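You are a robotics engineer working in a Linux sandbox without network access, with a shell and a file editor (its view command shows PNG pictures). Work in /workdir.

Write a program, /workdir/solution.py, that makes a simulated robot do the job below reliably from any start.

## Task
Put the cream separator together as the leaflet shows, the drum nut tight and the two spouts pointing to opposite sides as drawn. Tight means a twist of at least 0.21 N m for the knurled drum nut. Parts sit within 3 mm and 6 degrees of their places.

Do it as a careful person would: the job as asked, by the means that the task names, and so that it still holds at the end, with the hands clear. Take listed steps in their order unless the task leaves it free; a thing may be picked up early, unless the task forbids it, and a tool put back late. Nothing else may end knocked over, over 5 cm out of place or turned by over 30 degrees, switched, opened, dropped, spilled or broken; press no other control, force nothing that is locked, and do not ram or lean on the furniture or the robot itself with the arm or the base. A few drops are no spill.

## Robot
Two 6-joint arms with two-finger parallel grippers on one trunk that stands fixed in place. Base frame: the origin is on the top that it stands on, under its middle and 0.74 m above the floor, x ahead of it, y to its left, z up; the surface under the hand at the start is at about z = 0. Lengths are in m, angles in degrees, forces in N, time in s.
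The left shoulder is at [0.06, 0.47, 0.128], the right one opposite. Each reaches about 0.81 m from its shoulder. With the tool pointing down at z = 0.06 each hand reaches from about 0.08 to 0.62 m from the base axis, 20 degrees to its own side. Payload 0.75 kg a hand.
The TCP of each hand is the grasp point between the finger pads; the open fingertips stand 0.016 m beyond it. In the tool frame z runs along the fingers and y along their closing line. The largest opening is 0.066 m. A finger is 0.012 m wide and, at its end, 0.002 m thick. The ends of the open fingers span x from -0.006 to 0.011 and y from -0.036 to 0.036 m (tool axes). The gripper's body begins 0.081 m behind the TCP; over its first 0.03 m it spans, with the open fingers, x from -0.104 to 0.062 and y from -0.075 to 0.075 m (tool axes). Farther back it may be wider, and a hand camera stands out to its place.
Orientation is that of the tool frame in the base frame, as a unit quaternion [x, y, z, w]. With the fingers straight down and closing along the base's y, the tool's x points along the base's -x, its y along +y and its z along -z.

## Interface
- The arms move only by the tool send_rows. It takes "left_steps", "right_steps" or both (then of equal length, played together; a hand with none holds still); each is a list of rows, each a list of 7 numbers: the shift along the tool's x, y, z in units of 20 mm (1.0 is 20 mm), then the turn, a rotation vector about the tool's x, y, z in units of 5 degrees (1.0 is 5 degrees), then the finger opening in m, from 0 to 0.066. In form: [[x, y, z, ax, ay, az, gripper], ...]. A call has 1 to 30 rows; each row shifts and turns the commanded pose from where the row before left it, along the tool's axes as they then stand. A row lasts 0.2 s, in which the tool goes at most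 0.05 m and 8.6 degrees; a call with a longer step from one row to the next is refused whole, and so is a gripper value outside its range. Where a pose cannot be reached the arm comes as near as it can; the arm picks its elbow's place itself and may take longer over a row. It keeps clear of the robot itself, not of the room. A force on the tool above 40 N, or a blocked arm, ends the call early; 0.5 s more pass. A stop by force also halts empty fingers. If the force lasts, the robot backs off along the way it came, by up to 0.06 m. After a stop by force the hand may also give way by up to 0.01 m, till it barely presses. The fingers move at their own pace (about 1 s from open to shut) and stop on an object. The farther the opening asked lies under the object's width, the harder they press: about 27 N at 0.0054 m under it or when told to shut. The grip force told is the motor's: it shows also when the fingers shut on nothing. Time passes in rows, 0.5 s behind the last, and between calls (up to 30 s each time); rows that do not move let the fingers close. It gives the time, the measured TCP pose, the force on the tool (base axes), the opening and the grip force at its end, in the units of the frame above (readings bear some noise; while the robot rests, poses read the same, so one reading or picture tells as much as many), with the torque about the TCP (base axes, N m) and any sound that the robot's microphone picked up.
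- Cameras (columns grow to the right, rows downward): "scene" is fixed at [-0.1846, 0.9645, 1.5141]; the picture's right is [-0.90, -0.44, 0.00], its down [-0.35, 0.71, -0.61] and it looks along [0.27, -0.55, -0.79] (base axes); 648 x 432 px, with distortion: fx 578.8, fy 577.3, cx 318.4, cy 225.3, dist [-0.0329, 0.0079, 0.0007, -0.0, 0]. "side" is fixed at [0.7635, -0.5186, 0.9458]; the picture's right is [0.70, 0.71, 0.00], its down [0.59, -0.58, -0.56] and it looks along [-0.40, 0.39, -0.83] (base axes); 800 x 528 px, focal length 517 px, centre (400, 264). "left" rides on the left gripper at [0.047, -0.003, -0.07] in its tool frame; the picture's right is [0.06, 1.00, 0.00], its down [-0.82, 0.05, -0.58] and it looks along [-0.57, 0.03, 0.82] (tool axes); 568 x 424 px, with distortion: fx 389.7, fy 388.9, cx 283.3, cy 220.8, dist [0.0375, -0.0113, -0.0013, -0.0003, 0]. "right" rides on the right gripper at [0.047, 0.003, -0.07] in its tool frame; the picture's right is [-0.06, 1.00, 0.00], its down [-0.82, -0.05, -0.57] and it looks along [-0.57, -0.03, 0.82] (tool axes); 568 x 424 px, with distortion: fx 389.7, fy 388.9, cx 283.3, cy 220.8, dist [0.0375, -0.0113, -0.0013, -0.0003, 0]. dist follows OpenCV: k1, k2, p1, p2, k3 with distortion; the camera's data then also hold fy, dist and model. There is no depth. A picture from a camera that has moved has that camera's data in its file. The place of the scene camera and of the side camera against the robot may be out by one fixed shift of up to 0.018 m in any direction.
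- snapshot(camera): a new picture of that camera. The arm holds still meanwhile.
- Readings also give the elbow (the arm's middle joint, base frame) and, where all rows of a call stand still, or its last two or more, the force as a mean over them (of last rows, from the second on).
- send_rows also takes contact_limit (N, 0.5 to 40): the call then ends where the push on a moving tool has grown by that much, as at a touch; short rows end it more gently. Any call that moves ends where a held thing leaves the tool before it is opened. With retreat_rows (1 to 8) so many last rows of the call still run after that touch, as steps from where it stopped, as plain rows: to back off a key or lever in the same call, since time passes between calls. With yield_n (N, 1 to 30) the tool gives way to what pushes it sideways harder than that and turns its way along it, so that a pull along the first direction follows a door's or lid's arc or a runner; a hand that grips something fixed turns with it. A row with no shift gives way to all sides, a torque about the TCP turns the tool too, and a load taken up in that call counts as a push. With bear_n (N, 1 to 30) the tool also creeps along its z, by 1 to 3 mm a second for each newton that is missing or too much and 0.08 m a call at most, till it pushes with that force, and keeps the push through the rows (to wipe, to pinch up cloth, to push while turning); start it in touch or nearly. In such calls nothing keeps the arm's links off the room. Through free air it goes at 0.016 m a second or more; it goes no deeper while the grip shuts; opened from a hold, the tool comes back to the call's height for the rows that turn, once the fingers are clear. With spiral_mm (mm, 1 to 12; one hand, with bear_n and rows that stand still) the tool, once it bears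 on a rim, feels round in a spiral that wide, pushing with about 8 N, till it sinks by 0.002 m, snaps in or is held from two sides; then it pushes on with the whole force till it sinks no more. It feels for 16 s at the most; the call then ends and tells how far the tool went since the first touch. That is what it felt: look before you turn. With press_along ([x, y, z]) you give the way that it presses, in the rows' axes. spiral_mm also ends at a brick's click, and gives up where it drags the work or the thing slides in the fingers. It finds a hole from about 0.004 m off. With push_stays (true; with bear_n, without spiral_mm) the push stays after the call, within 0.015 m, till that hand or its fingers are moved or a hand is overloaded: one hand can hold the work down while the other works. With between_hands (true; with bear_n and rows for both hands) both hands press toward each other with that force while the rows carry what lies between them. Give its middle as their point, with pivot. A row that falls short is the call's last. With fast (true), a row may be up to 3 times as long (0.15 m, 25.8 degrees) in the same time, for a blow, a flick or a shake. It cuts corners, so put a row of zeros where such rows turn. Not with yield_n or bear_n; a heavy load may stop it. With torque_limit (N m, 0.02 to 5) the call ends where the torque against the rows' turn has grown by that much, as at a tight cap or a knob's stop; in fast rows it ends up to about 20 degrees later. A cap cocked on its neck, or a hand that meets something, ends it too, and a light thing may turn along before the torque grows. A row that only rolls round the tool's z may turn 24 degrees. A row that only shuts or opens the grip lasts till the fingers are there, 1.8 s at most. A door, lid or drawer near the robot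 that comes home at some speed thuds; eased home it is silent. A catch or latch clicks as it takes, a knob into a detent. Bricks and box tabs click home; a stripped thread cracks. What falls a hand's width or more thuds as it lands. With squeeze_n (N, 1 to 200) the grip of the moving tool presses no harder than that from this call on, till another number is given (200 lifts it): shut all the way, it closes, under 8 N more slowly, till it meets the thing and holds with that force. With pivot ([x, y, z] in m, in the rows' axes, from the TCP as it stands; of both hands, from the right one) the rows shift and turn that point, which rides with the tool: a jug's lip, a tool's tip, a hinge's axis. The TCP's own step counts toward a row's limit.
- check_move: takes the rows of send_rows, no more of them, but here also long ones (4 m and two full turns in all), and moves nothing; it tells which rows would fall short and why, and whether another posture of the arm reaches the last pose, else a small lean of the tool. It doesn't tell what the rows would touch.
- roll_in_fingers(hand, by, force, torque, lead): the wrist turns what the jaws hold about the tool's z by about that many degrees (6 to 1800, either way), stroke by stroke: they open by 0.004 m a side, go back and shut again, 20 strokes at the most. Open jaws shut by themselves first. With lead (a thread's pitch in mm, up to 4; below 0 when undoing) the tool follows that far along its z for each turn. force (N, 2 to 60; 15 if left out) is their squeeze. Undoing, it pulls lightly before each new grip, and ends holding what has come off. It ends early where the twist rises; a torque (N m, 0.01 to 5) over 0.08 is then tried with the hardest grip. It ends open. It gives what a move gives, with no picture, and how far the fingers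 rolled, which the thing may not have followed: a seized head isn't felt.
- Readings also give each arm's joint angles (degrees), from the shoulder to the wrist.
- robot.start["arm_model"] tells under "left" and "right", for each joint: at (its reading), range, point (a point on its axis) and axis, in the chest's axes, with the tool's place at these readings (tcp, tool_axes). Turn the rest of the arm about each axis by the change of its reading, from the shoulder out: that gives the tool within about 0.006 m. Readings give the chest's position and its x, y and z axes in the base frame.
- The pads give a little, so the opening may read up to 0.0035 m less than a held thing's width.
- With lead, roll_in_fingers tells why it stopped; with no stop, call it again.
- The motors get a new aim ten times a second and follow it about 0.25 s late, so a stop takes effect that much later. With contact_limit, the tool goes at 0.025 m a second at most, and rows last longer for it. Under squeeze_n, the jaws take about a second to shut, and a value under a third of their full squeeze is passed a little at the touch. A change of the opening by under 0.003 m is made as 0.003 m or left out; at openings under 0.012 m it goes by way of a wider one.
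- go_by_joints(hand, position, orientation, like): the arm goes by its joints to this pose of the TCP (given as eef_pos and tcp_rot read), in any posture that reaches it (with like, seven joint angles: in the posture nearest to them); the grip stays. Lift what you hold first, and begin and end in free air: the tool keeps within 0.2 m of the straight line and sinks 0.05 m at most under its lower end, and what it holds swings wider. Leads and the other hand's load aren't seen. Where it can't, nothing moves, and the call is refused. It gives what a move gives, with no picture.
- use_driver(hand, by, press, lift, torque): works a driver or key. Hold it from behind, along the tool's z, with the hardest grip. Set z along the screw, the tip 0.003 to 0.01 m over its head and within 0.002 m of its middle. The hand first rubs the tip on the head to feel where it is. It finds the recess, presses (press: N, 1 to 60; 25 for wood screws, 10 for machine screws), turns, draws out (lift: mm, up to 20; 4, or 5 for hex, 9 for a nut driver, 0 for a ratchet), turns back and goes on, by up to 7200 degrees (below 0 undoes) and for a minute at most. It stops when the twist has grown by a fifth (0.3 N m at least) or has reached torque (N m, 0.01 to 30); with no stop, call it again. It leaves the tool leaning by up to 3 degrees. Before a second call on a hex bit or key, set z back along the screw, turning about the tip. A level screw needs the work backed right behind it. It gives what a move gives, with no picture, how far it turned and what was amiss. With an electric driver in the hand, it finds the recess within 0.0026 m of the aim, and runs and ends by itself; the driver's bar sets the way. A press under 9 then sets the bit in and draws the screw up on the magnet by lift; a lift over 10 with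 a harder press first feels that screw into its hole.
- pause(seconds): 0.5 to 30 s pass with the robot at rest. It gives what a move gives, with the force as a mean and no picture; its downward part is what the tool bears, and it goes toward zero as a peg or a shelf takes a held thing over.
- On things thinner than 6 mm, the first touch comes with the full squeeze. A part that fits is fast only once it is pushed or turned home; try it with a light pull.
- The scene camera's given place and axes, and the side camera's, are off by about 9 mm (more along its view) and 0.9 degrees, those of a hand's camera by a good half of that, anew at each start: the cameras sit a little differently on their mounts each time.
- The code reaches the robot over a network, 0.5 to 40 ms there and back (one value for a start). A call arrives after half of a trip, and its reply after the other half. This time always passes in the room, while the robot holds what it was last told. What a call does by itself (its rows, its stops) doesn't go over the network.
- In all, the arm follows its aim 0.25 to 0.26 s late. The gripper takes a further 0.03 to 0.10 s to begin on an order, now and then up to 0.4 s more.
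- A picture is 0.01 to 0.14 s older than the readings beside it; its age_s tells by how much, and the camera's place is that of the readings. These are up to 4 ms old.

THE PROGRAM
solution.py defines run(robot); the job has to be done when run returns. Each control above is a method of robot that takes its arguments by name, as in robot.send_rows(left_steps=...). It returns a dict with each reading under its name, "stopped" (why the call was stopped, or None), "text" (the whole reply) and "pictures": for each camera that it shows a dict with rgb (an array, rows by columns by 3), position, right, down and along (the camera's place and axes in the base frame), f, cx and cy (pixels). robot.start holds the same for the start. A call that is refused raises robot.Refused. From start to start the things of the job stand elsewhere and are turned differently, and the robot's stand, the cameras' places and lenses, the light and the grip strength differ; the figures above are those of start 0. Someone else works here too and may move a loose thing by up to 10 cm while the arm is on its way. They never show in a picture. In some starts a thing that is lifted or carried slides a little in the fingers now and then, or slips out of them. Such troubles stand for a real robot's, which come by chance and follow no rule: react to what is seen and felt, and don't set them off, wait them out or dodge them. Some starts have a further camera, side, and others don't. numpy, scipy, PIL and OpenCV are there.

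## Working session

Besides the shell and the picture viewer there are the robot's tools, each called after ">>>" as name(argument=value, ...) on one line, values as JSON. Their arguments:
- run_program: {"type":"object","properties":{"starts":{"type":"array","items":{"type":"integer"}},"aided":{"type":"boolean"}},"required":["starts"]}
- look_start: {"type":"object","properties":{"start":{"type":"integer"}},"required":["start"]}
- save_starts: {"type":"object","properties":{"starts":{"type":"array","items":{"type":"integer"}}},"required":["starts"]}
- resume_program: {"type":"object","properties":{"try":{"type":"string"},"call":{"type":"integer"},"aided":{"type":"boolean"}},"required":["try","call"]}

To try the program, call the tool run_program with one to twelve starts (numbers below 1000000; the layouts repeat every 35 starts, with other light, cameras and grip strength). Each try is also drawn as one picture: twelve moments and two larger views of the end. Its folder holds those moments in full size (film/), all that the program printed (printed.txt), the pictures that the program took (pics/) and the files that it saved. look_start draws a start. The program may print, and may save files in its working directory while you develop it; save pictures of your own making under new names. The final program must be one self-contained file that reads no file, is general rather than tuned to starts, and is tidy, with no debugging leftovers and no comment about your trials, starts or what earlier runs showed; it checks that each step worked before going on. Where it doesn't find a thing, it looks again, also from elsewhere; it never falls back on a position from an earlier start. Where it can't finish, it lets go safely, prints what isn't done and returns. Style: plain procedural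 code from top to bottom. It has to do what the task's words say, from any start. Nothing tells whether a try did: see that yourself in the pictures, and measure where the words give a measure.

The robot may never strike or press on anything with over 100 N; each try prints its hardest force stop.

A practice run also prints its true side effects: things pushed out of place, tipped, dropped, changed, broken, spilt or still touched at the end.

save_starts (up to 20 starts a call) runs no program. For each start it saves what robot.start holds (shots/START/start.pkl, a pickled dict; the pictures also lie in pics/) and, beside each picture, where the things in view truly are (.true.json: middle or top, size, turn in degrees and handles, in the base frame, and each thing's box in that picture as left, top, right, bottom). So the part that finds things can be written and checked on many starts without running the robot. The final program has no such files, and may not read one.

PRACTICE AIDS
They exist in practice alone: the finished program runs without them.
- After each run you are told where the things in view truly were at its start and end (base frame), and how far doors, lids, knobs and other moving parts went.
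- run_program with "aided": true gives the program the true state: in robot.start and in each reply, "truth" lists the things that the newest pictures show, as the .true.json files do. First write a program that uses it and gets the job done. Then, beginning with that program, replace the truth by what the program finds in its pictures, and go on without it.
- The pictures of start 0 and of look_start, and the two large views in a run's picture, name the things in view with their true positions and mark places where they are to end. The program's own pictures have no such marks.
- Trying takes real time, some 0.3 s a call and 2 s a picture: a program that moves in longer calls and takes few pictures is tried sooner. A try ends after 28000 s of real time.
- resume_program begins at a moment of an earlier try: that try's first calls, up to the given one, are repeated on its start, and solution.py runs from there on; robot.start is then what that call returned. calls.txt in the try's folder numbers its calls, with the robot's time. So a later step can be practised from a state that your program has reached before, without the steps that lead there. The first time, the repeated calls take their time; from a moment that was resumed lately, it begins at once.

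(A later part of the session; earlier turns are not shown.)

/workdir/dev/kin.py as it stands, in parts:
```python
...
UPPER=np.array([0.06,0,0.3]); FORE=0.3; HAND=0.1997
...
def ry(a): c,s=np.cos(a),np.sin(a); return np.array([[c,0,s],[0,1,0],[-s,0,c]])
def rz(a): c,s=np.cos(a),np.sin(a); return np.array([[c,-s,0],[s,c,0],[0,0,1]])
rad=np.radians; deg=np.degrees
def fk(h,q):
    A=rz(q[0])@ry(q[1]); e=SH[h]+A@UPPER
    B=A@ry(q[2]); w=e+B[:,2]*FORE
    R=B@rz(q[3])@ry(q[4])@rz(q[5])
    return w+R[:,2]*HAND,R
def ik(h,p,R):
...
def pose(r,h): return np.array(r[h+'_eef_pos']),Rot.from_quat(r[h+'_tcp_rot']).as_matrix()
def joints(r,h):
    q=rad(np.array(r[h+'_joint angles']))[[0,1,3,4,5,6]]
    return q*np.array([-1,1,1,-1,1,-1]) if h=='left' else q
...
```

View /workdir/dev/v/0.png

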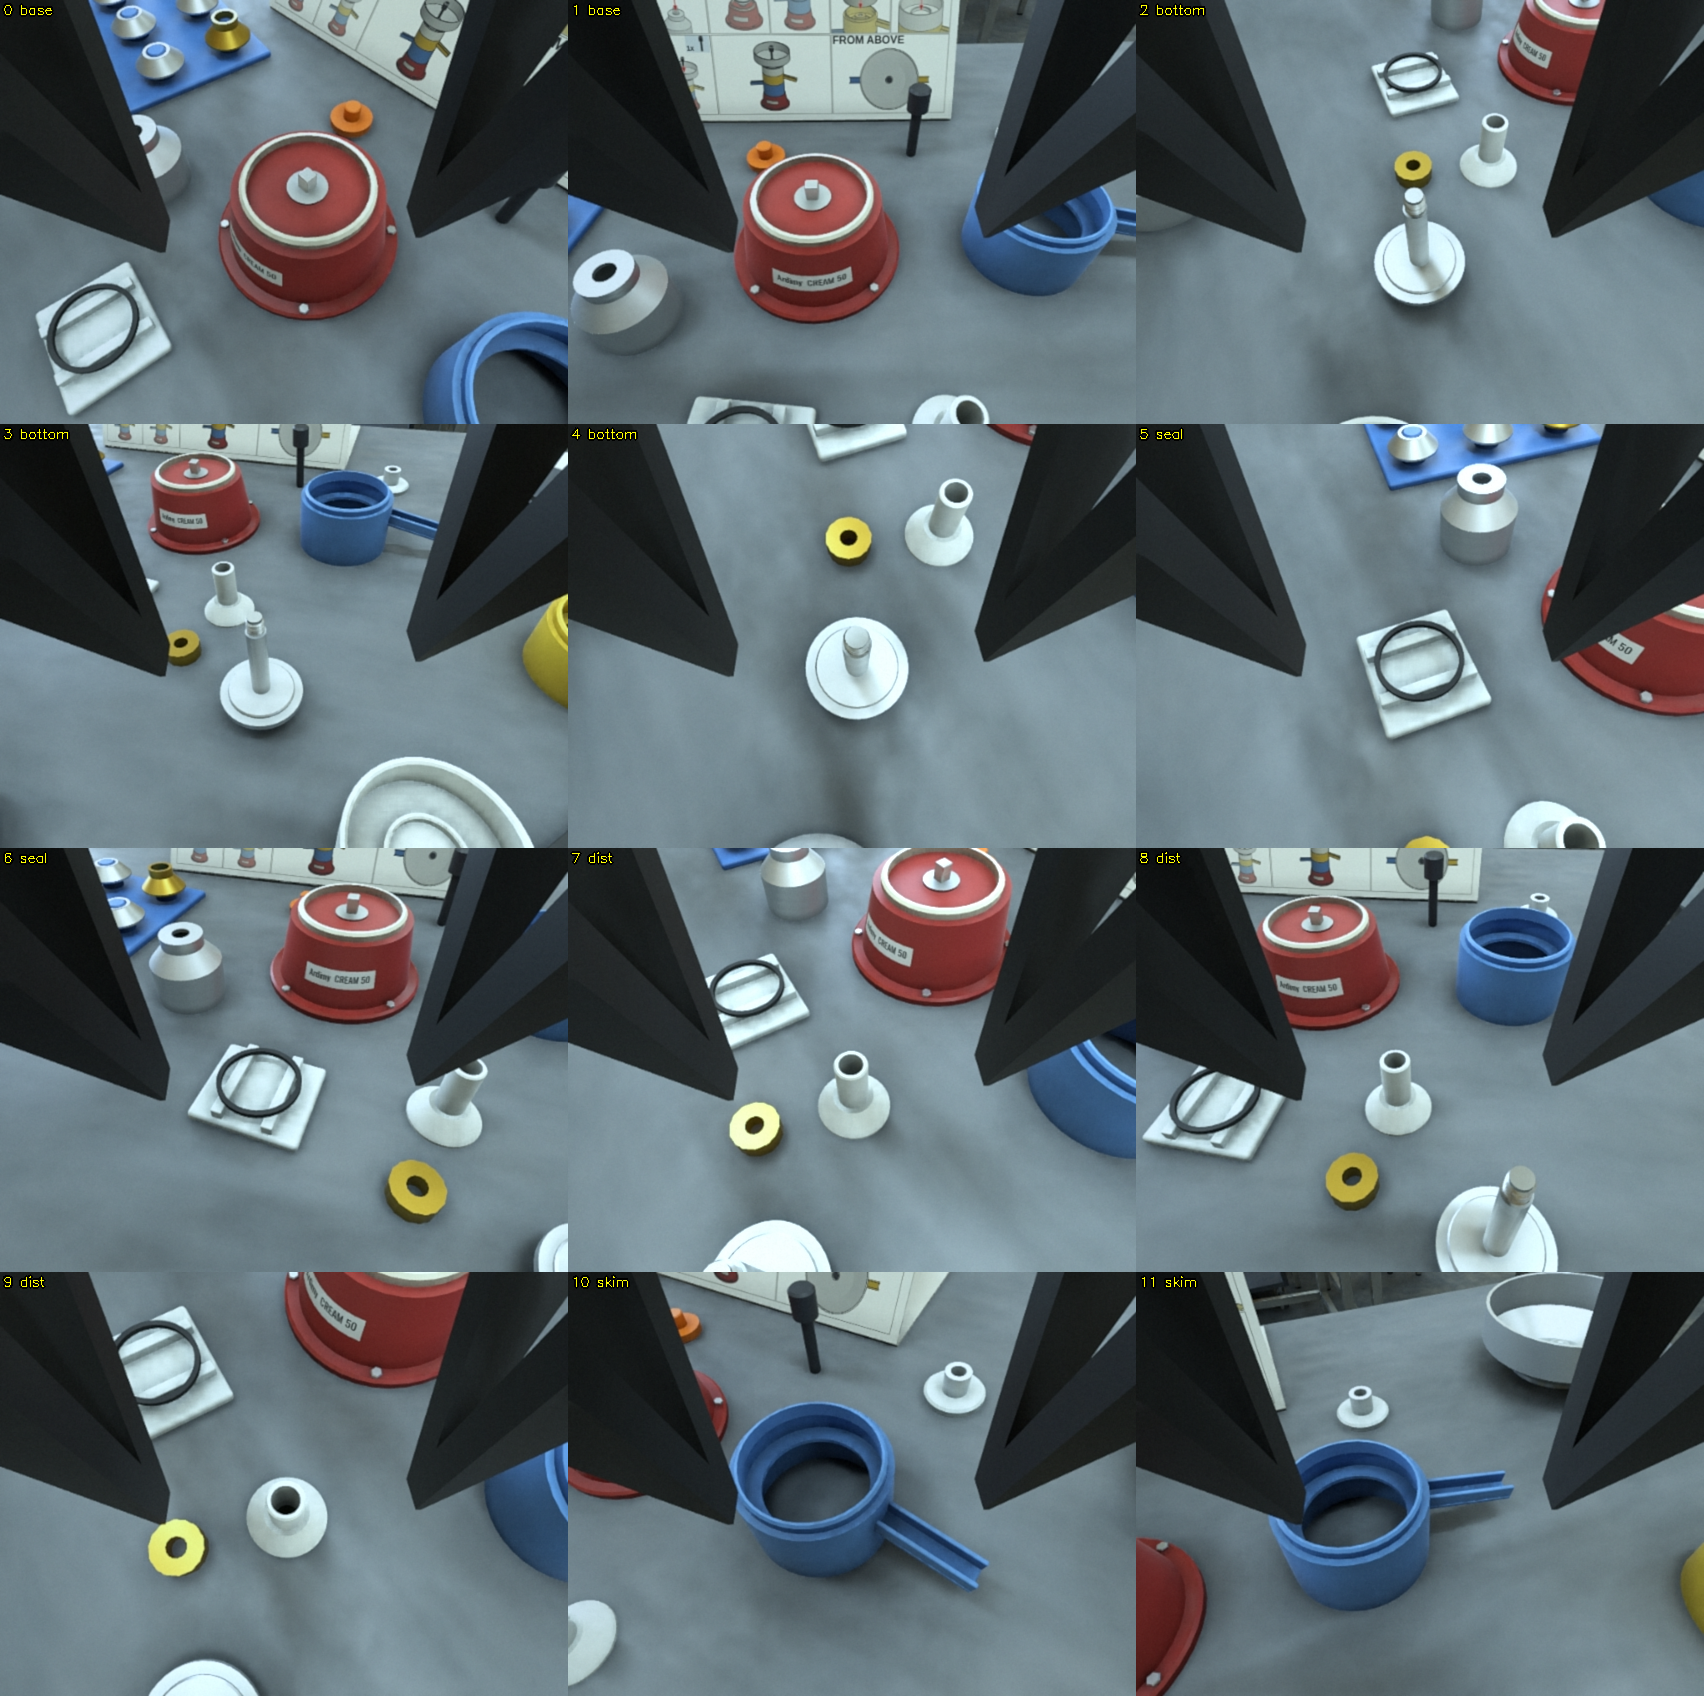

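View /workdir/dev/v/1.png

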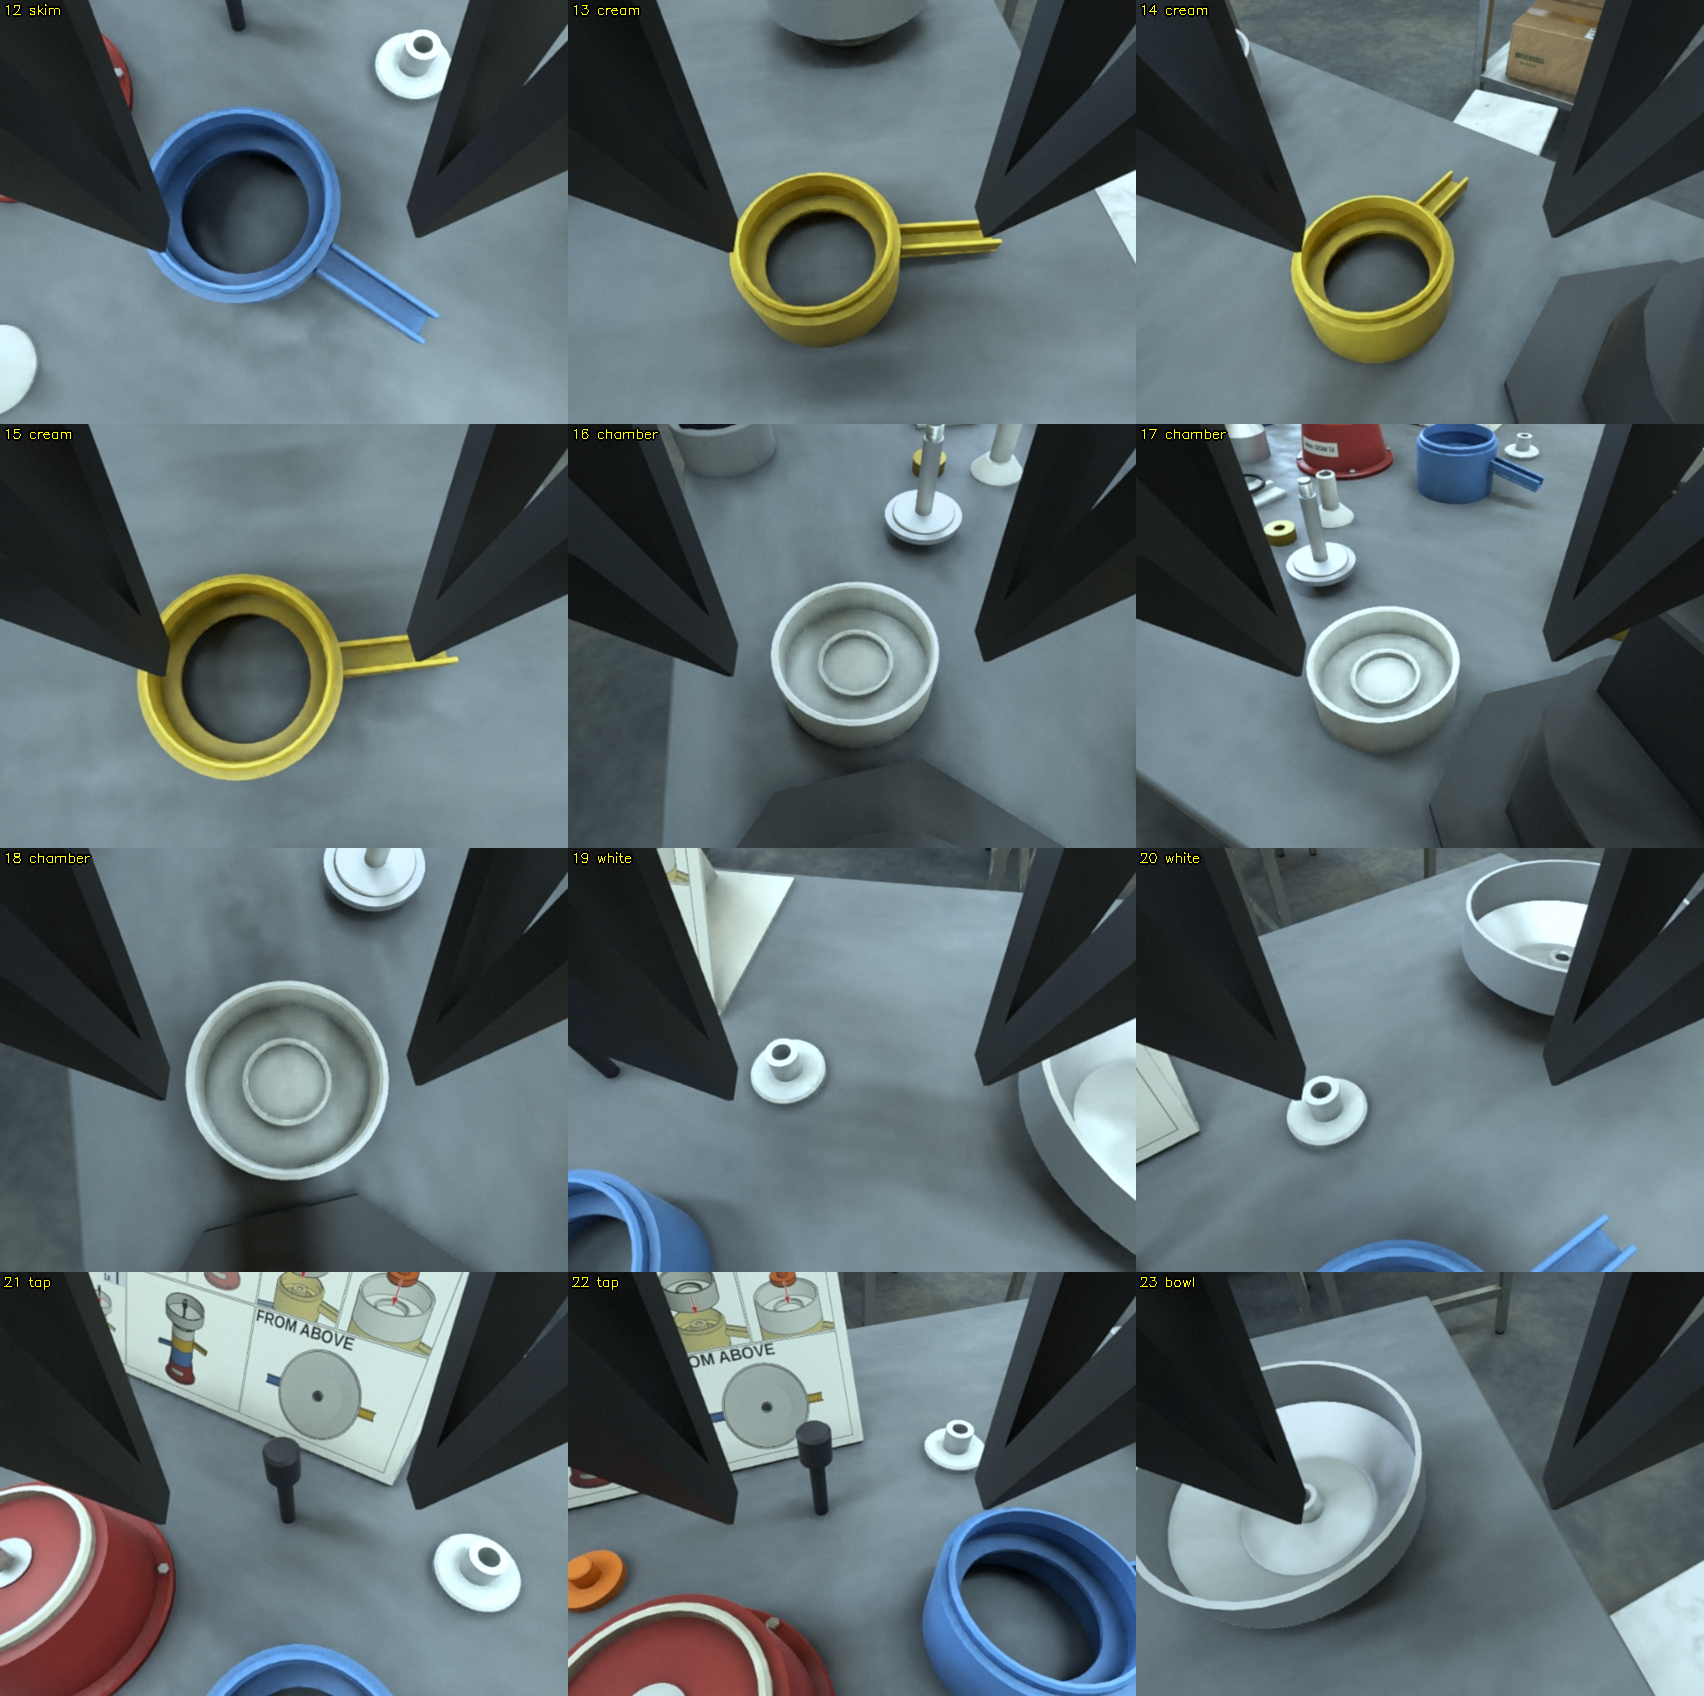

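View /workdir/dev/v/2.png

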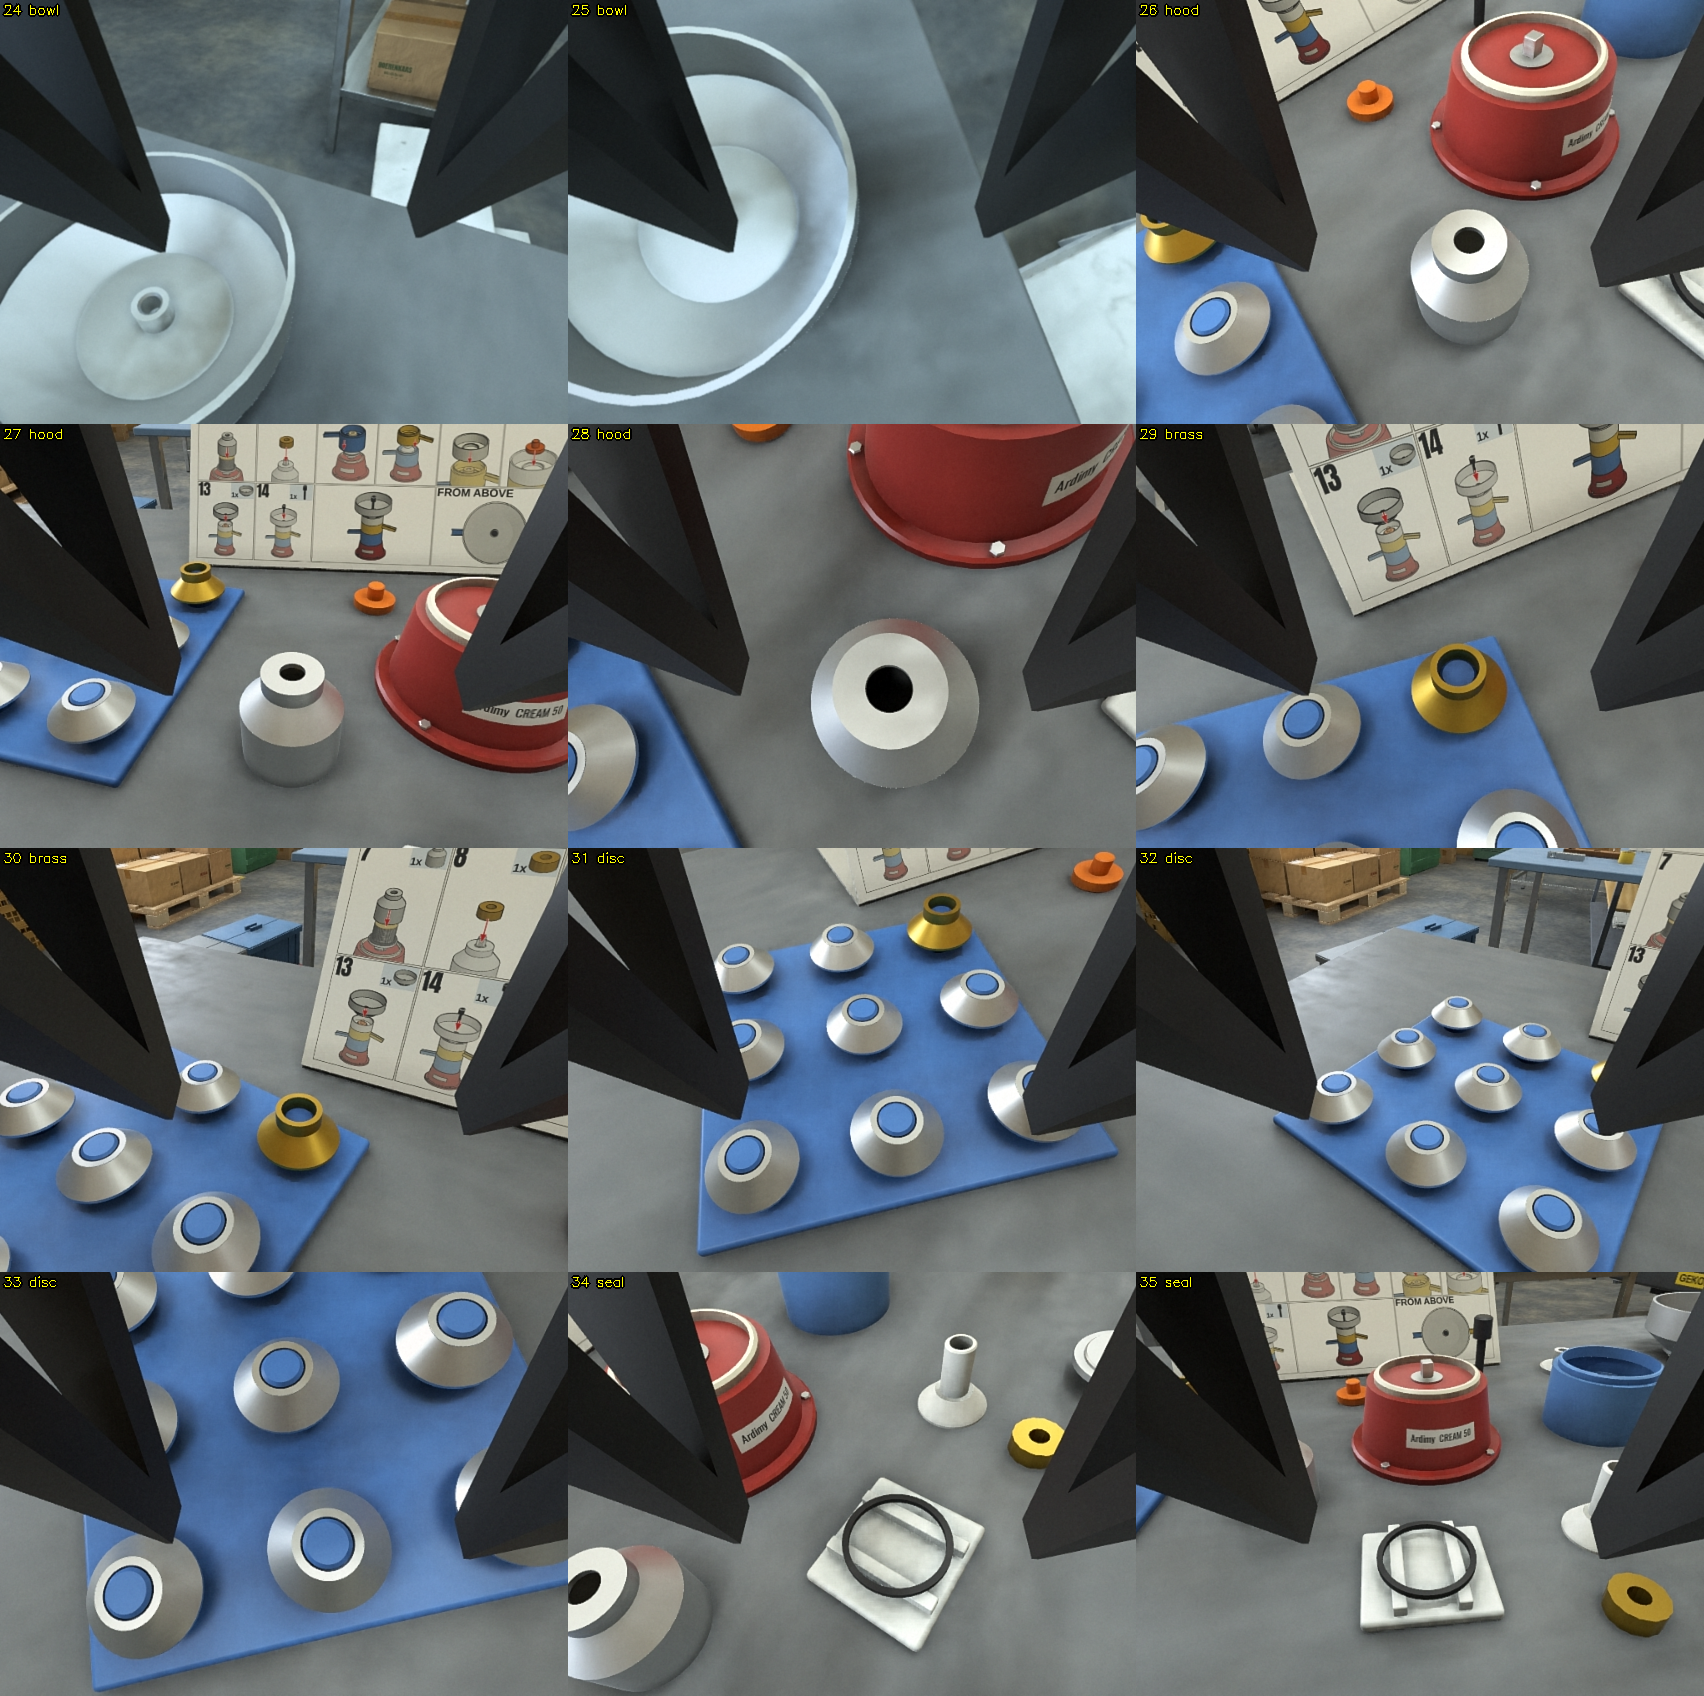

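```bash
cd /workdir; cat > dev/cal0.py <<'EOF'
import sys; sys.path.insert(0,'dev')
from kin import *
from scipy.optimize import least_squares
np.set_printoptions(precision=2,suppress=True,linewidth=200)
P=dict(bottom=(.163,-.176,.1),seal=(.247,.019,.018),dist=(.261,-.11,.054),d1=(.377,.397,.036),d2=(.363,.318,.036),d3=(.35,.239,.036),d4=(.456,.383,.036),d5=(.442,.304,.036),d6=(.428,.225,.036),d7=(.535,.369,.036),d8=(.521,.29,.036),brass=(.507,.212,.044),hood=(.349,.114,.062),skim=(.407,-.233,.067),cream=(.265,-.467,.053),chamber=(.078,-.301,.038))
U=dict(base=(.375,-.035,.09),float=(.53,0,.02),tap=(.52,-.125,.07),nut=(.22,-.1,.012),white=(.55,-.3,.02),bowl=(.55,-.5,.03))
txt='''0 base 307 176 float 351 107 seal 93 328 brass 228 15 d6 160 52 d5 132 15
1 base 811 184 hood 603 271 dist 968 410 float 765 146 tap 918 89
2 bottom 1414 196 nut 1413 165 dist 1495 122 seal 1413 73
3 bottom 254 617 dist 224 568 nut 180 642 base 194 462 skim 347 491 white 393 469
4 bottom 856 637 nut 848 538 dist 956 492
5 seal 1419 660 hood 1481 478 d3 1412 433
6 seal 259 1082 hood 180 934 base 353 898 nut 417 1186 dist 470 1069 brass 160 868
7 dist 850 1065 nut 754 1125 seal 748 987 base 944 862
8 dist 1395 1060 nut 1351 1176 bottom 1520 1178 skim 1516 934 base 1315 910 tap 1434 855 white 1540 899
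9 dist 285 1499 nut 176 1547 seal 155 1362
10 skim 812 1463 tap 803 1290 white 958 1371
11 skim 1350 1482 white 1359 1392
12 skim 245 198 white 422 44
13 cream 815 242
14 cream 1372 254
15 cream 243 669
16 chamber 855 654
17 chamber 1383 664 bottom 1304 482 dist 1326 474 nut 1280 527 skim 1457 436 white 1524 436
18 chamber 287 1080
19 white 780 1052
20 white 1321 1090 bowl 1561 957
21 tap 281 1451 white 487 1558
22 tap 813 1433 white 959 1430
23 bowl 1305 1498
24 bowl 150 303
26 hood 1469 240 base 1534 36 float 1368 87 d3 1210 317
27 hood 292 672 float 376 586 brass 196 569 d3 89 692
28 hood 889 689
29 brass 1457 666 d8 1303 718 d6 1519 838
30 brass 299 1110 d8 203 1072 d6 203 1222 d5 100 1145 d4 25 1093
31 d7 735 956 d8 839 934 brass 941 903 d5 863 1010 d6 982 983 d1 744 1154 d2 897 1119 float 1103 859
32 d7 1458 1002 d4 1409 1036 d8 1533 1030 d1 1335 1083 d5 1491 1074 d2 1426 1137 d3 1552 1213
33 d2 327 1544 d1 127 1592 d5 281 1368 d6 462 1319
34 seal 897 1545 dist 960 1342 nut 1039 1436 hood 583 1587
35 seal 1425 1559 base 1427 1362 nut 1639 1594 float 1353 1381 tap 1483 1319 skim 1606 1362'''
obs=[]
for l in txt.split('\n'):
    w=l.split(); i=int(w[0])
    for k in range(1,len(w),3): obs.append((i,w[k],567-int(w[k+1])%568,423-int(w[k+2])%424))
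def load(f):
    S=[];last={}
    for l in pickle.load(open(f,'rb')):
        if l['kind']=='move': last=l
        else:
            c=l['pic']; Rc=np.array([c['right'],c['down'],c['along']]).T; u,_,v=np.linalg.svd(Rc); Rc=u@v
            p,R=pose(last['r'],l['h'])
            S.append(dict(h=l['h'],c=np.array(c['position']),Rc=Rc,pic=c,p=p,R=R,q=joints(last['r'],l['h']),tag=l['tag'],r=last['r']))
    return S
def proj(pic,Xc):
    x=Xc[...,0]/Xc[...,2]; y=Xc[...,1]/Xc[...,2]; k1,k2,p1,p2,k3=pic.get('dist',np.zeros(5)); r=x*x+y*y; g=1+r*(k1+r*(k2+r*k3))
    return np.stack([pic['f']*(x*g+2*p1*x*y+p2*(r+2*x*x))+pic['cx'],pic.get('fy',pic['f'])*(y*g+p1*(r+2*y*y)+2*p2*x*y)+pic['cy']],-1)
def grav(h,q):
    A=rz(q[0])@ry(q[1]); e=A@UPPER; B=A@ry(q[2]); w=e+B[:,2]*FORE; R=B@rz(q[3])@ry(q[4])@rz(q[5]); t=w+R[:,2]*0.08
    g=np.array([0,0,-9.81]); ax=A[:,1]
    M=[(0.8,e/2),(0.7,(e+w)/2),(0.8,t)]
    tq=lambda o,a,ms: sum(m*np.cross(c-o,g)@a for m,c in ms)
    return np.array([0,tq(0*e,ax,M),tq(e,ax,M[1:]),tq(w,B[:,2],M[2:]),tq(w,(B@rz(q[3]))[:,1],M[2:]),0])
def cam(s,x):
    h=s['h']; q=s['q']; p0,R0=fk(h,q); p1,R1=fk(h,q+rad(x[:6])+rad(x[12:18])*grav(h,q))
    c=R0.T@(s['c']-p0)+x[6:9]/1000; Rc=R0.T@s['Rc']@Rot.from_rotvec(rad(x[9:12])).as_matrix()
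    return p1+R1@c,R1@Rc
if __name__=='__main__':
  S=load('runs/006_start0/log.pkl')
  def res(x):
    X=dict(P); X.update({k:np.array(v)+x[36+3*i:39+3*i]/1000 for i,(k,v) in enumerate(U.items())})
    C={i:cam(s,x[:18] if s['h']=='right' else x[18:36]) for i,s in enumerate(S)}
    r=[proj(S[i]['pic'],C[i][1].T@(X[n]-C[i][0]))-(u,v) for i,n,u,v in obs]
    sg=np.array([3]*6+[5]*3+[.5]*3+[1]*6)
    return np.r_[np.ravel(r),x[:18]/sg,x[18:36]/sg]
  o=least_squares(res,np.zeros(36+18),loss='soft_l1'); x=o.x
  print(x[:18],x[18:36],sep='\n'); print({k:np.round(np.array(v)+x[36+3*i:39+3*i]/1000,4).tolist() for i,(k,v) in enumerate(U.items())})
  r=res(x)[:-36]; print('rms',r.std(),np.abs(r).max())
  for i in range(0,38,3):
    s=S[i]; c,Rc=cam(s,x[:18] if s['h']=='right' else x[18:36]); print(i,(c-s['c'])*1000,deg(Rot.from_matrix(Rc@s['Rc'].T).as_rotvec()))
  pickle.dump(x,open('dev/x0.pkl','wb'))
EOF
python3 dev/cal0.py
python3 - <<'EOF'
import sys; sys.path.insert(0,'dev')
from kin import *
np.set_printoptions(precision=2,suppress=True,linewidth=200)
for f in (0,35):
  prev=None
  for l in pickle.load(open(f'runs/006_start{f}/log.pkl','rb')):
    if l['kind']=='move' and l['h']=='right':
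        qc=ik(l['h'],l['p'],l['R']); q=joints(l['r'],l['h']); p,R=pose(l['r'],l['h'])
        if prev is not None and (l['tag']=='step' or f==0 and l['tag'] in('skim','cream','chamber')): print(l['tag'],'dq',deg(q-prev),'q-qc',deg(q-qc),'F',l['r']['right_force'])
        prev=q
EOF
```

```text
[-0.74  0.19 -2.16  1.83  2.32  1.55  9.31 -3.82 -2.56 -0.46  0.9   0.78 -0.   -0.04  0.5   3.69 -1.65 -0.  ]
[-1.91  0.48  1.77  4.88 -1.13 -4.41 -0.68  5.69 -1.45 -0.14  0.16  0.    0.    0.01 -0.5  -0.28  0.2   0.  ]
{'base': [0.4094, -0.0214, 0.0805], 'float': [0.5242, 0.0386, 0.0226], 'tap': [0.535, -0.1201, 0.081], 'nut': [0.1963, -0.0898, 0.0154], 'white': [0.5574, -0.2477, 0.0272], 'bowl': [0.558, -0.4817, 0.0233]}
rms 13.255348902607976 144.87298968808886
0 [ -4.81 -13.51   7.89] [ 0.68  3.09 -2.2 ]
3 [-10.06  -8.85   4.25] [-0.61  1.98 -2.71]
6 [-8.41 -8.7   5.44] [ 0.05  2.27 -2.72]
9 [ -2.25 -11.65  12.46] [-0.18  2.77 -2.88]
12 [-7.06 -9.79 12.57] [ 1.04  2.57 -2.8 ]
15 [-9.94 -0.89 12.09] [ 2.2   1.62 -3.23]
18 [-1.14 -9.99 11.91] [-1.32  2.4  -3.29]
21 [ -8.49 -11.87   7.56] [ 1.62  2.74 -2.14]
24 [-9.68  7.12  5.67] [ 2.11  0.45 -2.79]
27 [-0.23 -0.91 -3.03] [-0.01 -4.73  0.95]
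30 [-0.86 -2.08 -3.62] [ 1.97 -4.4   1.28]
33 [ 3.64  0.73 -4.36] [ 5.16 -3.42  0.45]
36 [-3.08 -4.9  -5.7 ] [ 1.68 -6.36  2.1 ]
skim dq [-26.7 -22.6  24.7   0.4 -20.5  -0.6] q-qc [-0.23  0.83 -0.3   0.6   0.17 -0.7 ] F [5.5, 4.4, 1.4]
skim dq [17.4 -2.9  1.9 -9.5 -3.1 69.2] q-qc [-0.45  0.35  0.39  0.53 -0.45 -0.68] F [1.2, 1.4, -2.1]
skim dq [-17.2  27.5 -30.7   9.6  26.  -68.8] q-qc [-0.03 -0.52  0.22  0.7  -0.3  -0.3 ] F [-8.0, -5.6, -3.3]
cream dq [-34.6 -67.4  66.    0.5 -18.   -1.2] q-qc [-1.14  0.39 -0.01  1.2  -0.38 -1.5 ] F [4.7, 1.4, 2.7]
cream dq [ 42.3   1.   -2.4 -10.4   0.4  92.8] q-qc [-0.94 -1.25  0.58  0.8  -0.74 -1.3 ] F [-1.1, -4.0, -4.5]
cream dq [-41.5  26.5  -9.4  10.2   3.5 -92.1] q-qc [-0.34 -0.37  0.37  1.   -0.39 -0.8 ] F [-5.2, 0.1, -2.2]
chamber dq [ 83.9 -36.6  16.9  -1.3  -0.6   1.1] q-qc [ 0.48 -0.62  0.32 -0.3  -0.4   0.3 ] F [1.1, 2.2, 1.8]
chamber dq [ 53.7   4.9  -3.2 -10.7   1.  103.5] q-qc [ 1.92 -1.19  0.99 -1.23  0.06  1.43] F [3.6, -2.2, -4.0]
chamber dq [ -53.7   24.5   -6.4   10.6   -1.3 -103.1] q-qc [ 0.48 -1.24  0.54 -0.4  -0.5   0.7 ] F [-2.5, -4.6, -2.7]
step dq [ 0.3  0.6 -0.8  0.2  0.   0.2] q-qc [-0.27 -1.04  0.38  0.26 -0.24 -0.37] F [-5.5, -7.0, -2.8]
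step dq [0.3 0.  0.  0.  0.  0.3] q-qc [-0.22 -1.29  0.63  0.01 -0.49 -0.32] F [-2.5, -4.2, -0.6]
step dq [ 0.2  0.5 -0.4  0.2  0.6  0.3] q-qc [-0.27 -1.04  0.48 -0.04 -0.14 -0.27] F [-4.1, -6.3, -4.7]
step dq [ 0.4  0.1 -0.1  0.   0.   0.3] q-qc [-0.12 -1.19  0.63 -0.29 -0.39 -0.22] F [-2.2, -4.0, -1.0]
step dq [ 0.1  0.4 -0.3  0.7  0.3  0.1] q-qc [-0.27 -1.04  0.58  0.16 -0.34 -0.37] F [-4.0, -7.2, -3.6]
step dq [ 0.3  0.3 -0.4  0.3  0.4  0.2] q-qc [-0.22 -0.99  0.43  0.21 -0.19 -0.42] F [-4.7, -7.0, -3.0]
step dq [0.  0.1 0.  0.  0.1 0. ] q-qc [ 0.03 -0.64  0.18  0.46  0.16 -0.17] F [-2.7, -5.1, -3.0]
step dq [-0.3  0.   0.  -0.2 -0.4 -0.2] q-qc [-0.02 -0.39 -0.07  0.51  0.01 -0.12] F [2.0, 3.6, 3.7]
step dq [-0.1  0.   0.1 -0.5  0.  -0.1] q-qc [ 0.13 -0.14 -0.22  0.26  0.26  0.03] F [-0.3, -0.4, -0.1]
step dq [-0.3  0.   0.1 -0.2 -0.1 -0.3] q-qc [ 0.08  0.11 -0.37  0.31  0.41 -0.02] F [3.0, 4.8, 3.2]
step dq [-0.2  0.   0.4 -0.4 -0.5 -0.2] q-qc [ 0.13  0.36 -0.22  0.16  0.16  0.03] F [3.5, 5.1, 2.6]
step dq [-0.3 -0.1  0.1  0.  -0.1 -0.3] q-qc [ 0.08  0.51 -0.37  0.41  0.31 -0.02] F [3.6, 4.3, 0.9]
step dq [-0.4  0.   0.2 -0.1 -0.2 -0.4] q-qc [-0.07  0.76 -0.42  0.56  0.36 -0.17] F [4.8, 6.2, 1.8]
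step dq [-0.2  0.   0.6 -0.1 -0.6 -0.2] q-qc [-0.02  1.01 -0.07  0.71  0.01 -0.12] F [3.5, 5.7, 1.4]
step dq [-0.3 -0.2  0.  -0.3  0.  -0.3] q-qc [-0.07  1.06 -0.32  0.66  0.26 -0.17] F [6.2, 8.7, 2.8]
step dq [-0.1 -0.5  0.7 -0.3 -0.6 -0.1] q-qc [ 0.08  0.81  0.13  0.61 -0.09 -0.02] F [6.4, 8.6, 3.5]
step dq [-0.4 -0.1  0.  -0.5  0.  -0.3] q-qc [-0.07  0.96 -0.12  0.36  0.16 -0.07] F [2.9, 2.4, -2.2]
step dq [ 0.  -0.1  0.  -0.3  0.   0. ] q-qc [ 0.18  1.11 -0.37  0.31  0.41  0.18] F [5.0, 8.2, 2.8]
step dq [ 0.   0.   0.1  0.3 -0.1 -0.4] q-qc [-0.07  0.86 -0.02  0.36  0.06 -0.47] F [5.0, 8.5, 1.8]
step dq [ 0.1 -0.1  0.   0.   0.   0. ] q-qc [-0.22  0.51  0.23  0.11 -0.19 -0.72] F [4.2, 5.7, 1.9]
step dq [0.2 0.  0.  0.4 0.1 0.2] q-qc [-0.27  0.26  0.48  0.26 -0.34 -0.77] F [0.7, 0.7, -1.5]
step dq [ 0.3  0.  -0.1  0.   0.2  0.4] q-qc [-0.22  0.01  0.63  0.01 -0.39 -0.62] F [-1.1, -2.5, -4.8]
step dq [ 0.2  0.  -0.2  0.6  0.3  0.1] q-qc [-0.27 -0.24  0.68  0.36 -0.34 -0.77] F [-2.4, -3.8, -3.0]
step dq [ 0.3  0.  -0.1  0.   0.1  0.3] q-qc [-0.22 -0.49  0.83  0.11 -0.49 -0.72] F [-1.9, -3.7, -2.6]
step dq [ 0.3  0.  -0.4  0.2  0.2  0.2] q-qc [-0.17 -0.74  0.68  0.06 -0.54 -0.77] F [-2.8, -6.2, -3.5]
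step dq [ 0.1  0.  -0.2  0.3  0.3  0.2] q-qc [-0.32 -0.99  0.73  0.11 -0.49 -0.82] F [-3.2, -4.7, -4.2]
step dq [ 0.5  0.4 -0.4 -0.1  0.   0.2] q-qc [-0.27 -1.04  0.68  0.16 -0.24 -0.47] F [-4.4, -7.1, -3.4]
step dq [ 0.4  0.2 -0.3  0.   0.1  0.4] q-qc [-0.12 -1.09  0.63 -0.09 -0.39 -0.32] F [-3.5, -5.6, -2.0]
step dq [ 0.   0.4 -0.4  0.6  0.3  0.1] q-qc [-0.37 -0.94  0.48  0.26 -0.34 -0.47] F [-4.5, -7.5, -3.4]
step dq [ 0.3  0.3 -0.2  0.   0.2  0.4] q-qc [-0.32 -0.89  0.53  0.01 -0.39 -0.32] F [-3.6, -7.1, -3.8]
step dq [ 0.3  0.4 -0.6  0.2  0.7  0.2] q-qc [-0.27 -0.74  0.18 -0.04  0.06 -0.37] F [-4.8, -7.8, -3.9]
step dq [ 0.4  0.2 -0.2  0.2  0.   0.4] q-qc [-0.12 -0.79  0.23 -0.09 -0.19 -0.22] F [-3.0, -5.8, -2.4]
step dq [-0.1  0.   0.   0.3  0.  -0.1] q-qc [ 0.03 -0.54 -0.02  0.46  0.06 -0.07] F [-2.6, -2.1, 0.3]
step dq [-0.1  0.   0.  -0.6 -0.2 -0.1] q-qc [ 0.18 -0.29 -0.27  0.11  0.11  0.08] F [0.8, 1.6, 1.2]
step dq [-0.4  0.   0.   0.   0.  -0.3] q-qc [ 0.03 -0.04 -0.52  0.36  0.36  0.03] F [0.8, 0.8, 0.4]
step dq [-0.2  0.   0.4 -0.1 -0.3 -0.2] q-qc [ 0.08  0.21 -0.37  0.51  0.31  0.08] F [1.4, 4.0, 2.3]
step dq [-0.3  0.   0.3 -0.3 -0.4 -0.3] q-qc [ 0.03  0.46 -0.32  0.46  0.16  0.03] F [2.6, 6.3, 2.5]
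step dq [-0.2  0.   0.2 -0.3 -0.1 -0.7] q-qc [ 0.08  0.71 -0.37  0.41  0.31 -0.42] F [4.5, 6.1, 3.4]
step dq [-0.3 -0.1  0.6 -0.2 -0.7 -0.2] q-qc [ 0.03  0.86 -0.02  0.46 -0.14 -0.37] F [5.3, 7.6, 3.2]
step dq [-0.3 -0.1  0.2 -0.1 -0.1 -0.3] q-qc [-0.02  1.01 -0.07  0.61  0.01 -0.42] F [4.7, 8.8, 2.0]
step dq [-0.1 -0.1  0.  -0.5  0.   0. ] q-qc [ 0.13  1.16 -0.32  0.36  0.26 -0.17] F [5.1, 7.2, 1.6]
step dq [-0.3 -0.3  0.2 -0.1 -0.1 -0.2] q-qc [ 0.08  1.11 -0.37  0.51  0.41 -0.12] F [4.9, 8.4, 2.6]
step dq [-0.3 -0.5  0.5 -0.3 -0.7 -0.2] q-qc [ 0.03  0.86 -0.12  0.46 -0.04 -0.07] F [5.8, 7.9, 1.8]
step dq [-0.2 -0.1  0.1 -0.4  0.  -0.3] q-qc [ 0.08  1.01 -0.27  0.31  0.21 -0.12] F [4.8, 7.9, 2.0]
step dq [0.  0.  0.1 0.1 0.  0. ] q-qc [-0.17  0.76  0.08  0.16 -0.04 -0.37] F [3.9, 6.1, 2.5]
step dq [0.1 0.  0.  0.4 0.  0.2] q-qc [-0.32  0.51  0.33  0.31 -0.29 -0.42] F [0.0, -0.5, -2.7]
step dq [ 0.4  0.  -0.1  0.1  0.1  0.3] q-qc [-0.17  0.26  0.48  0.16 -0.44 -0.37] F [-1.5, -1.4, -3.0]
step dq [0.3 0.  0.  0.  0.2 0.4] q-qc [-0.12  0.01  0.73 -0.09 -0.49 -0.22] F [0.0, -1.0, -1.1]
step dq [ 0.2  0.  -0.7  0.2  0.7  0.1] q-qc [-0.17 -0.24  0.28 -0.14 -0.04 -0.37] F [-2.5, -5.6, -3.9]
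step dq [0.3 0.  0.  0.3 0.  0.2] q-qc [-0.12 -0.49  0.53 -0.09 -0.29 -0.42] F [0.0, -1.7, -2.5]
step dq [ 0.1  0.  -0.3  0.4  0.3  0.1] q-qc [-0.27 -0.74  0.48  0.06 -0.24 -0.57] F [-4.5, -5.8, -3.8]
step dq [0.3 0.  0.  0.  0.  0.4] q-qc [-0.22 -0.99  0.73 -0.19 -0.49 -0.42] F [-3.5, -4.1, -2.2]
```

```bash
cd /workdir; cat >> dev/cal0.py <<'EOF'
  print([(o[0],o[1],np.round(e).tolist()) for o,e in zip(obs,r.reshape(-1,2)) if np.abs(e).max()>3.5])
EOF
python3 dev/cal0.py | tail -1
```

```text
[(0, 'brass', [5.0, -0.0]), (0, 'd6', [5.0, 2.0]), (0, 'd5', [4.0, 3.0]), (1, 'dist', [5.0, -1.0]), (3, 'skim', [-29.0, -1.0]), (6, 'dist', [3.0, 4.0]), (8, 'skim', [-38.0, 1.0]), (10, 'skim', [-40.0, -16.0]), (11, 'skim', [-42.0, 7.0]), (12, 'skim', [-43.0, -26.0]), (13, 'cream', [-46.0, 24.0]), (14, 'cream', [-18.0, 41.0]), (15, 'cream', [-53.0, 21.0]), (16, 'chamber', [1.0, 6.0]), (17, 'chamber', [-2.0, 6.0]), (17, 'skim', [-24.0, -3.0]), (22, 'tap', [4.0, 1.0]), (26, 'd3', [-57.0, -145.0]), (29, 'd6', [-2.0, -14.0]), (34, 'seal', [2.0, 6.0]), (34, 'hood', [-3.0, 5.0]), (35, 'skim', [-33.0, 2.0])]
```

```bash
cd /workdir; python3 - <<'EOF'
s=open('dev/cal0.py').read()
s=s.replace("skim=(.407,-.233,.067),cream=(.265,-.467,.053)","skim=(.407+.0325*np.cos(rad(85)),-.233+.0325*np.sin(rad(85)),.067),cream=(.265+.0325*np.cos(rad(92)),-.467+.0325*np.sin(rad(92)),.053)").replace("d3 1210 317","d6 1210 317").replace(" d6 1519 838","")
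open('dev/cal0.py','w').write(s)
EOF
python3 dev/cal0.py
```

```text
[-0.94  0.49 -1.74  2.17  1.84  1.63 10.43 -2.32 -6.78 -0.35  0.69  0.48  0.   -0.04  0.44  0.1  -2.14 -0.  ]
[-1.86  0.8   1.91  4.8  -1.04 -4.23 -0.23  5.98 -0.98 -0.38  0.18  0.02  0.   -0.02 -0.6  -0.06  0.1  -0.  ]
{'base': [0.4093, -0.021, 0.0809], 'float': [0.524, 0.0384, 0.0228], 'tap': [0.5348, -0.1198, 0.0814], 'nut': [0.1958, -0.089, 0.0161], 'white': [0.5566, -0.2473, 0.0285], 'bowl': [0.5579, -0.4809, 0.0246]}
rms 2.502525696430754 15.275179000287437
0 [ -4.96 -12.56   8.82] [ 0.57  3.18 -2.31]
3 [-11.4   -6.33   5.96] [-0.96  1.93 -2.85]
6 [-8.75 -6.58  6.16] [-0.29  2.27 -2.87]
9 [ -2.3  -10.14  13.6 ] [-0.37  2.93 -2.98]
12 [-6.33 -8.42 13.68] [ 0.97  2.8  -2.88]
15 [-8.88  0.71 14.28] [ 2.26  1.88 -3.41]
18 [-2.77 -8.8  14.22] [-1.58  2.44 -3.45]
21 [ -8.5  -11.13   8.35] [ 1.58  2.85 -2.27]
24 [-7.58  8.07  6.74] [ 2.13  0.8  -2.96]
27 [-0.14 -1.16 -3.9 ] [ 0.13 -4.85  0.89]
30 [-0.7  -2.15 -4.4 ] [ 2.11 -4.48  1.21]
33 [ 3.87  1.24 -4.96] [ 5.05 -3.46  0.33]
36 [-2.55 -4.29 -6.01] [ 1.48 -6.34  1.96]
[(0, 'brass', [6.0, -1.0]), (0, 'd6', [5.0, 2.0]), (0, 'd5', [4.0, 3.0]), (2, 'bottom', [-3.0, -4.0]), (4, 'bottom', [-3.0, -4.0]), (10, 'skim', [3.0, 7.0]), (11, 'skim', [6.0, -5.0]), (12, 'skim', [10.0, 8.0]), (13, 'cream', [5.0, 15.0]), (14, 'cream', [10.0, 8.0]), (15, 'cream', [9.0, 11.0]), (16, 'chamber', [-2.0, 4.0]), (17, 'chamber', [-4.0, 6.0]), (18, 'chamber', [-4.0, 1.0]), (29, 'brass', [0.0, -4.0]), (34, 'seal', [2.0, 5.0]), (34, 'hood', [-2.0, 4.0])]
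```

```bash
cd /workdir; python3 - <<'EOF'
s=open('dev/cal0.py').read()
s=s.replace("bowl=(.55,-.5,.03))","bowl=(.55,-.5,.03),skim=P['skim'],cream=P['cream'],chamber=P['chamber'],bottom=P['bottom'])").replace("np.zeros(36+18)","np.zeros(36+3*len(U))")
open('dev/cal0.py','w').write(s)
EOF
python3 dev/cal0.py
```

```text
[-1.16  0.48 -0.2   2.35  1.75  1.56 11.89 -0.71 -4.99 -0.6   0.56  0.4   0.   -0.04 -0.01  0.03 -0.86 -0.  ]
[-1.78  0.91  1.76  4.77 -1.06 -4.09 -0.22  5.4  -2.04 -0.36  0.3   0.09 -0.    0.   -0.57 -0.16 -0.08 -0.  ]
{'base': [0.4094, -0.0211, 0.0799], 'float': [0.524, 0.0385, 0.0222], 'tap': [0.5348, -0.1199, 0.0805], 'nut': [0.1955, -0.0885, 0.0151], 'white': [0.5566, -0.2474, 0.0276], 'bowl': [0.5581, -0.4807, 0.0241], 'skim': [0.4082, -0.2032, 0.0641], 'cream': [0.2586, -0.4358, 0.0433], 'chamber': [0.0747, -0.3002, 0.0313], 'bottom': [0.1612, -0.1743, 0.0998]}
rms 1.5372954130827818 6.914401314301642
0 [ -6.13 -13.47   7.24] [ 0.87  2.98 -2.45]
3 [-12.52  -4.99   4.17] [-0.99  1.83 -3.04]
6 [-9.06 -5.5   4.54] [-0.28  2.15 -3.06]
9 [ -3.63 -11.33  11.78] [ 0.09  2.72 -3.12]
12 [-8.02 -8.92 11.9 ] [ 1.29  2.4  -3.02]
15 [-10.91   2.14  12.08] [ 2.29  1.46 -3.59]
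18 [ -4.52 -10.62  11.96] [-1.18  2.43 -3.62]
21 [ -9.8  -11.7    6.86] [ 1.79  2.59 -2.41]
24 [-6.57  8.83  5.07] [ 2.02  0.78 -3.15]
27 [ 0.14 -1.95 -4.01] [ 0.41 -4.76  0.88]
30 [-0.09 -2.71 -4.86] [ 2.35 -4.28  1.2 ]
33 [ 4.44  0.75 -4.94] [ 5.19 -3.3   0.26]
36 [-2.28 -4.86 -6.95] [ 1.76 -6.29  1.87]
[(0, 'brass', [6.0, -1.0]), (0, 'd6', [5.0, 1.0]), (0, 'd5', [4.0, 2.0]), (6, 'dist', [1.0, 4.0]), (11, 'skim', [0.0, -7.0]), (12, 'skim', [5.0, 2.0]), (34, 'seal', [1.0, 6.0]), (34, 'hood', [-2.0, 4.0]), (35, 'seal', [-4.0, 4.0]), (35, 'skim', [-5.0, -1.0])]
```

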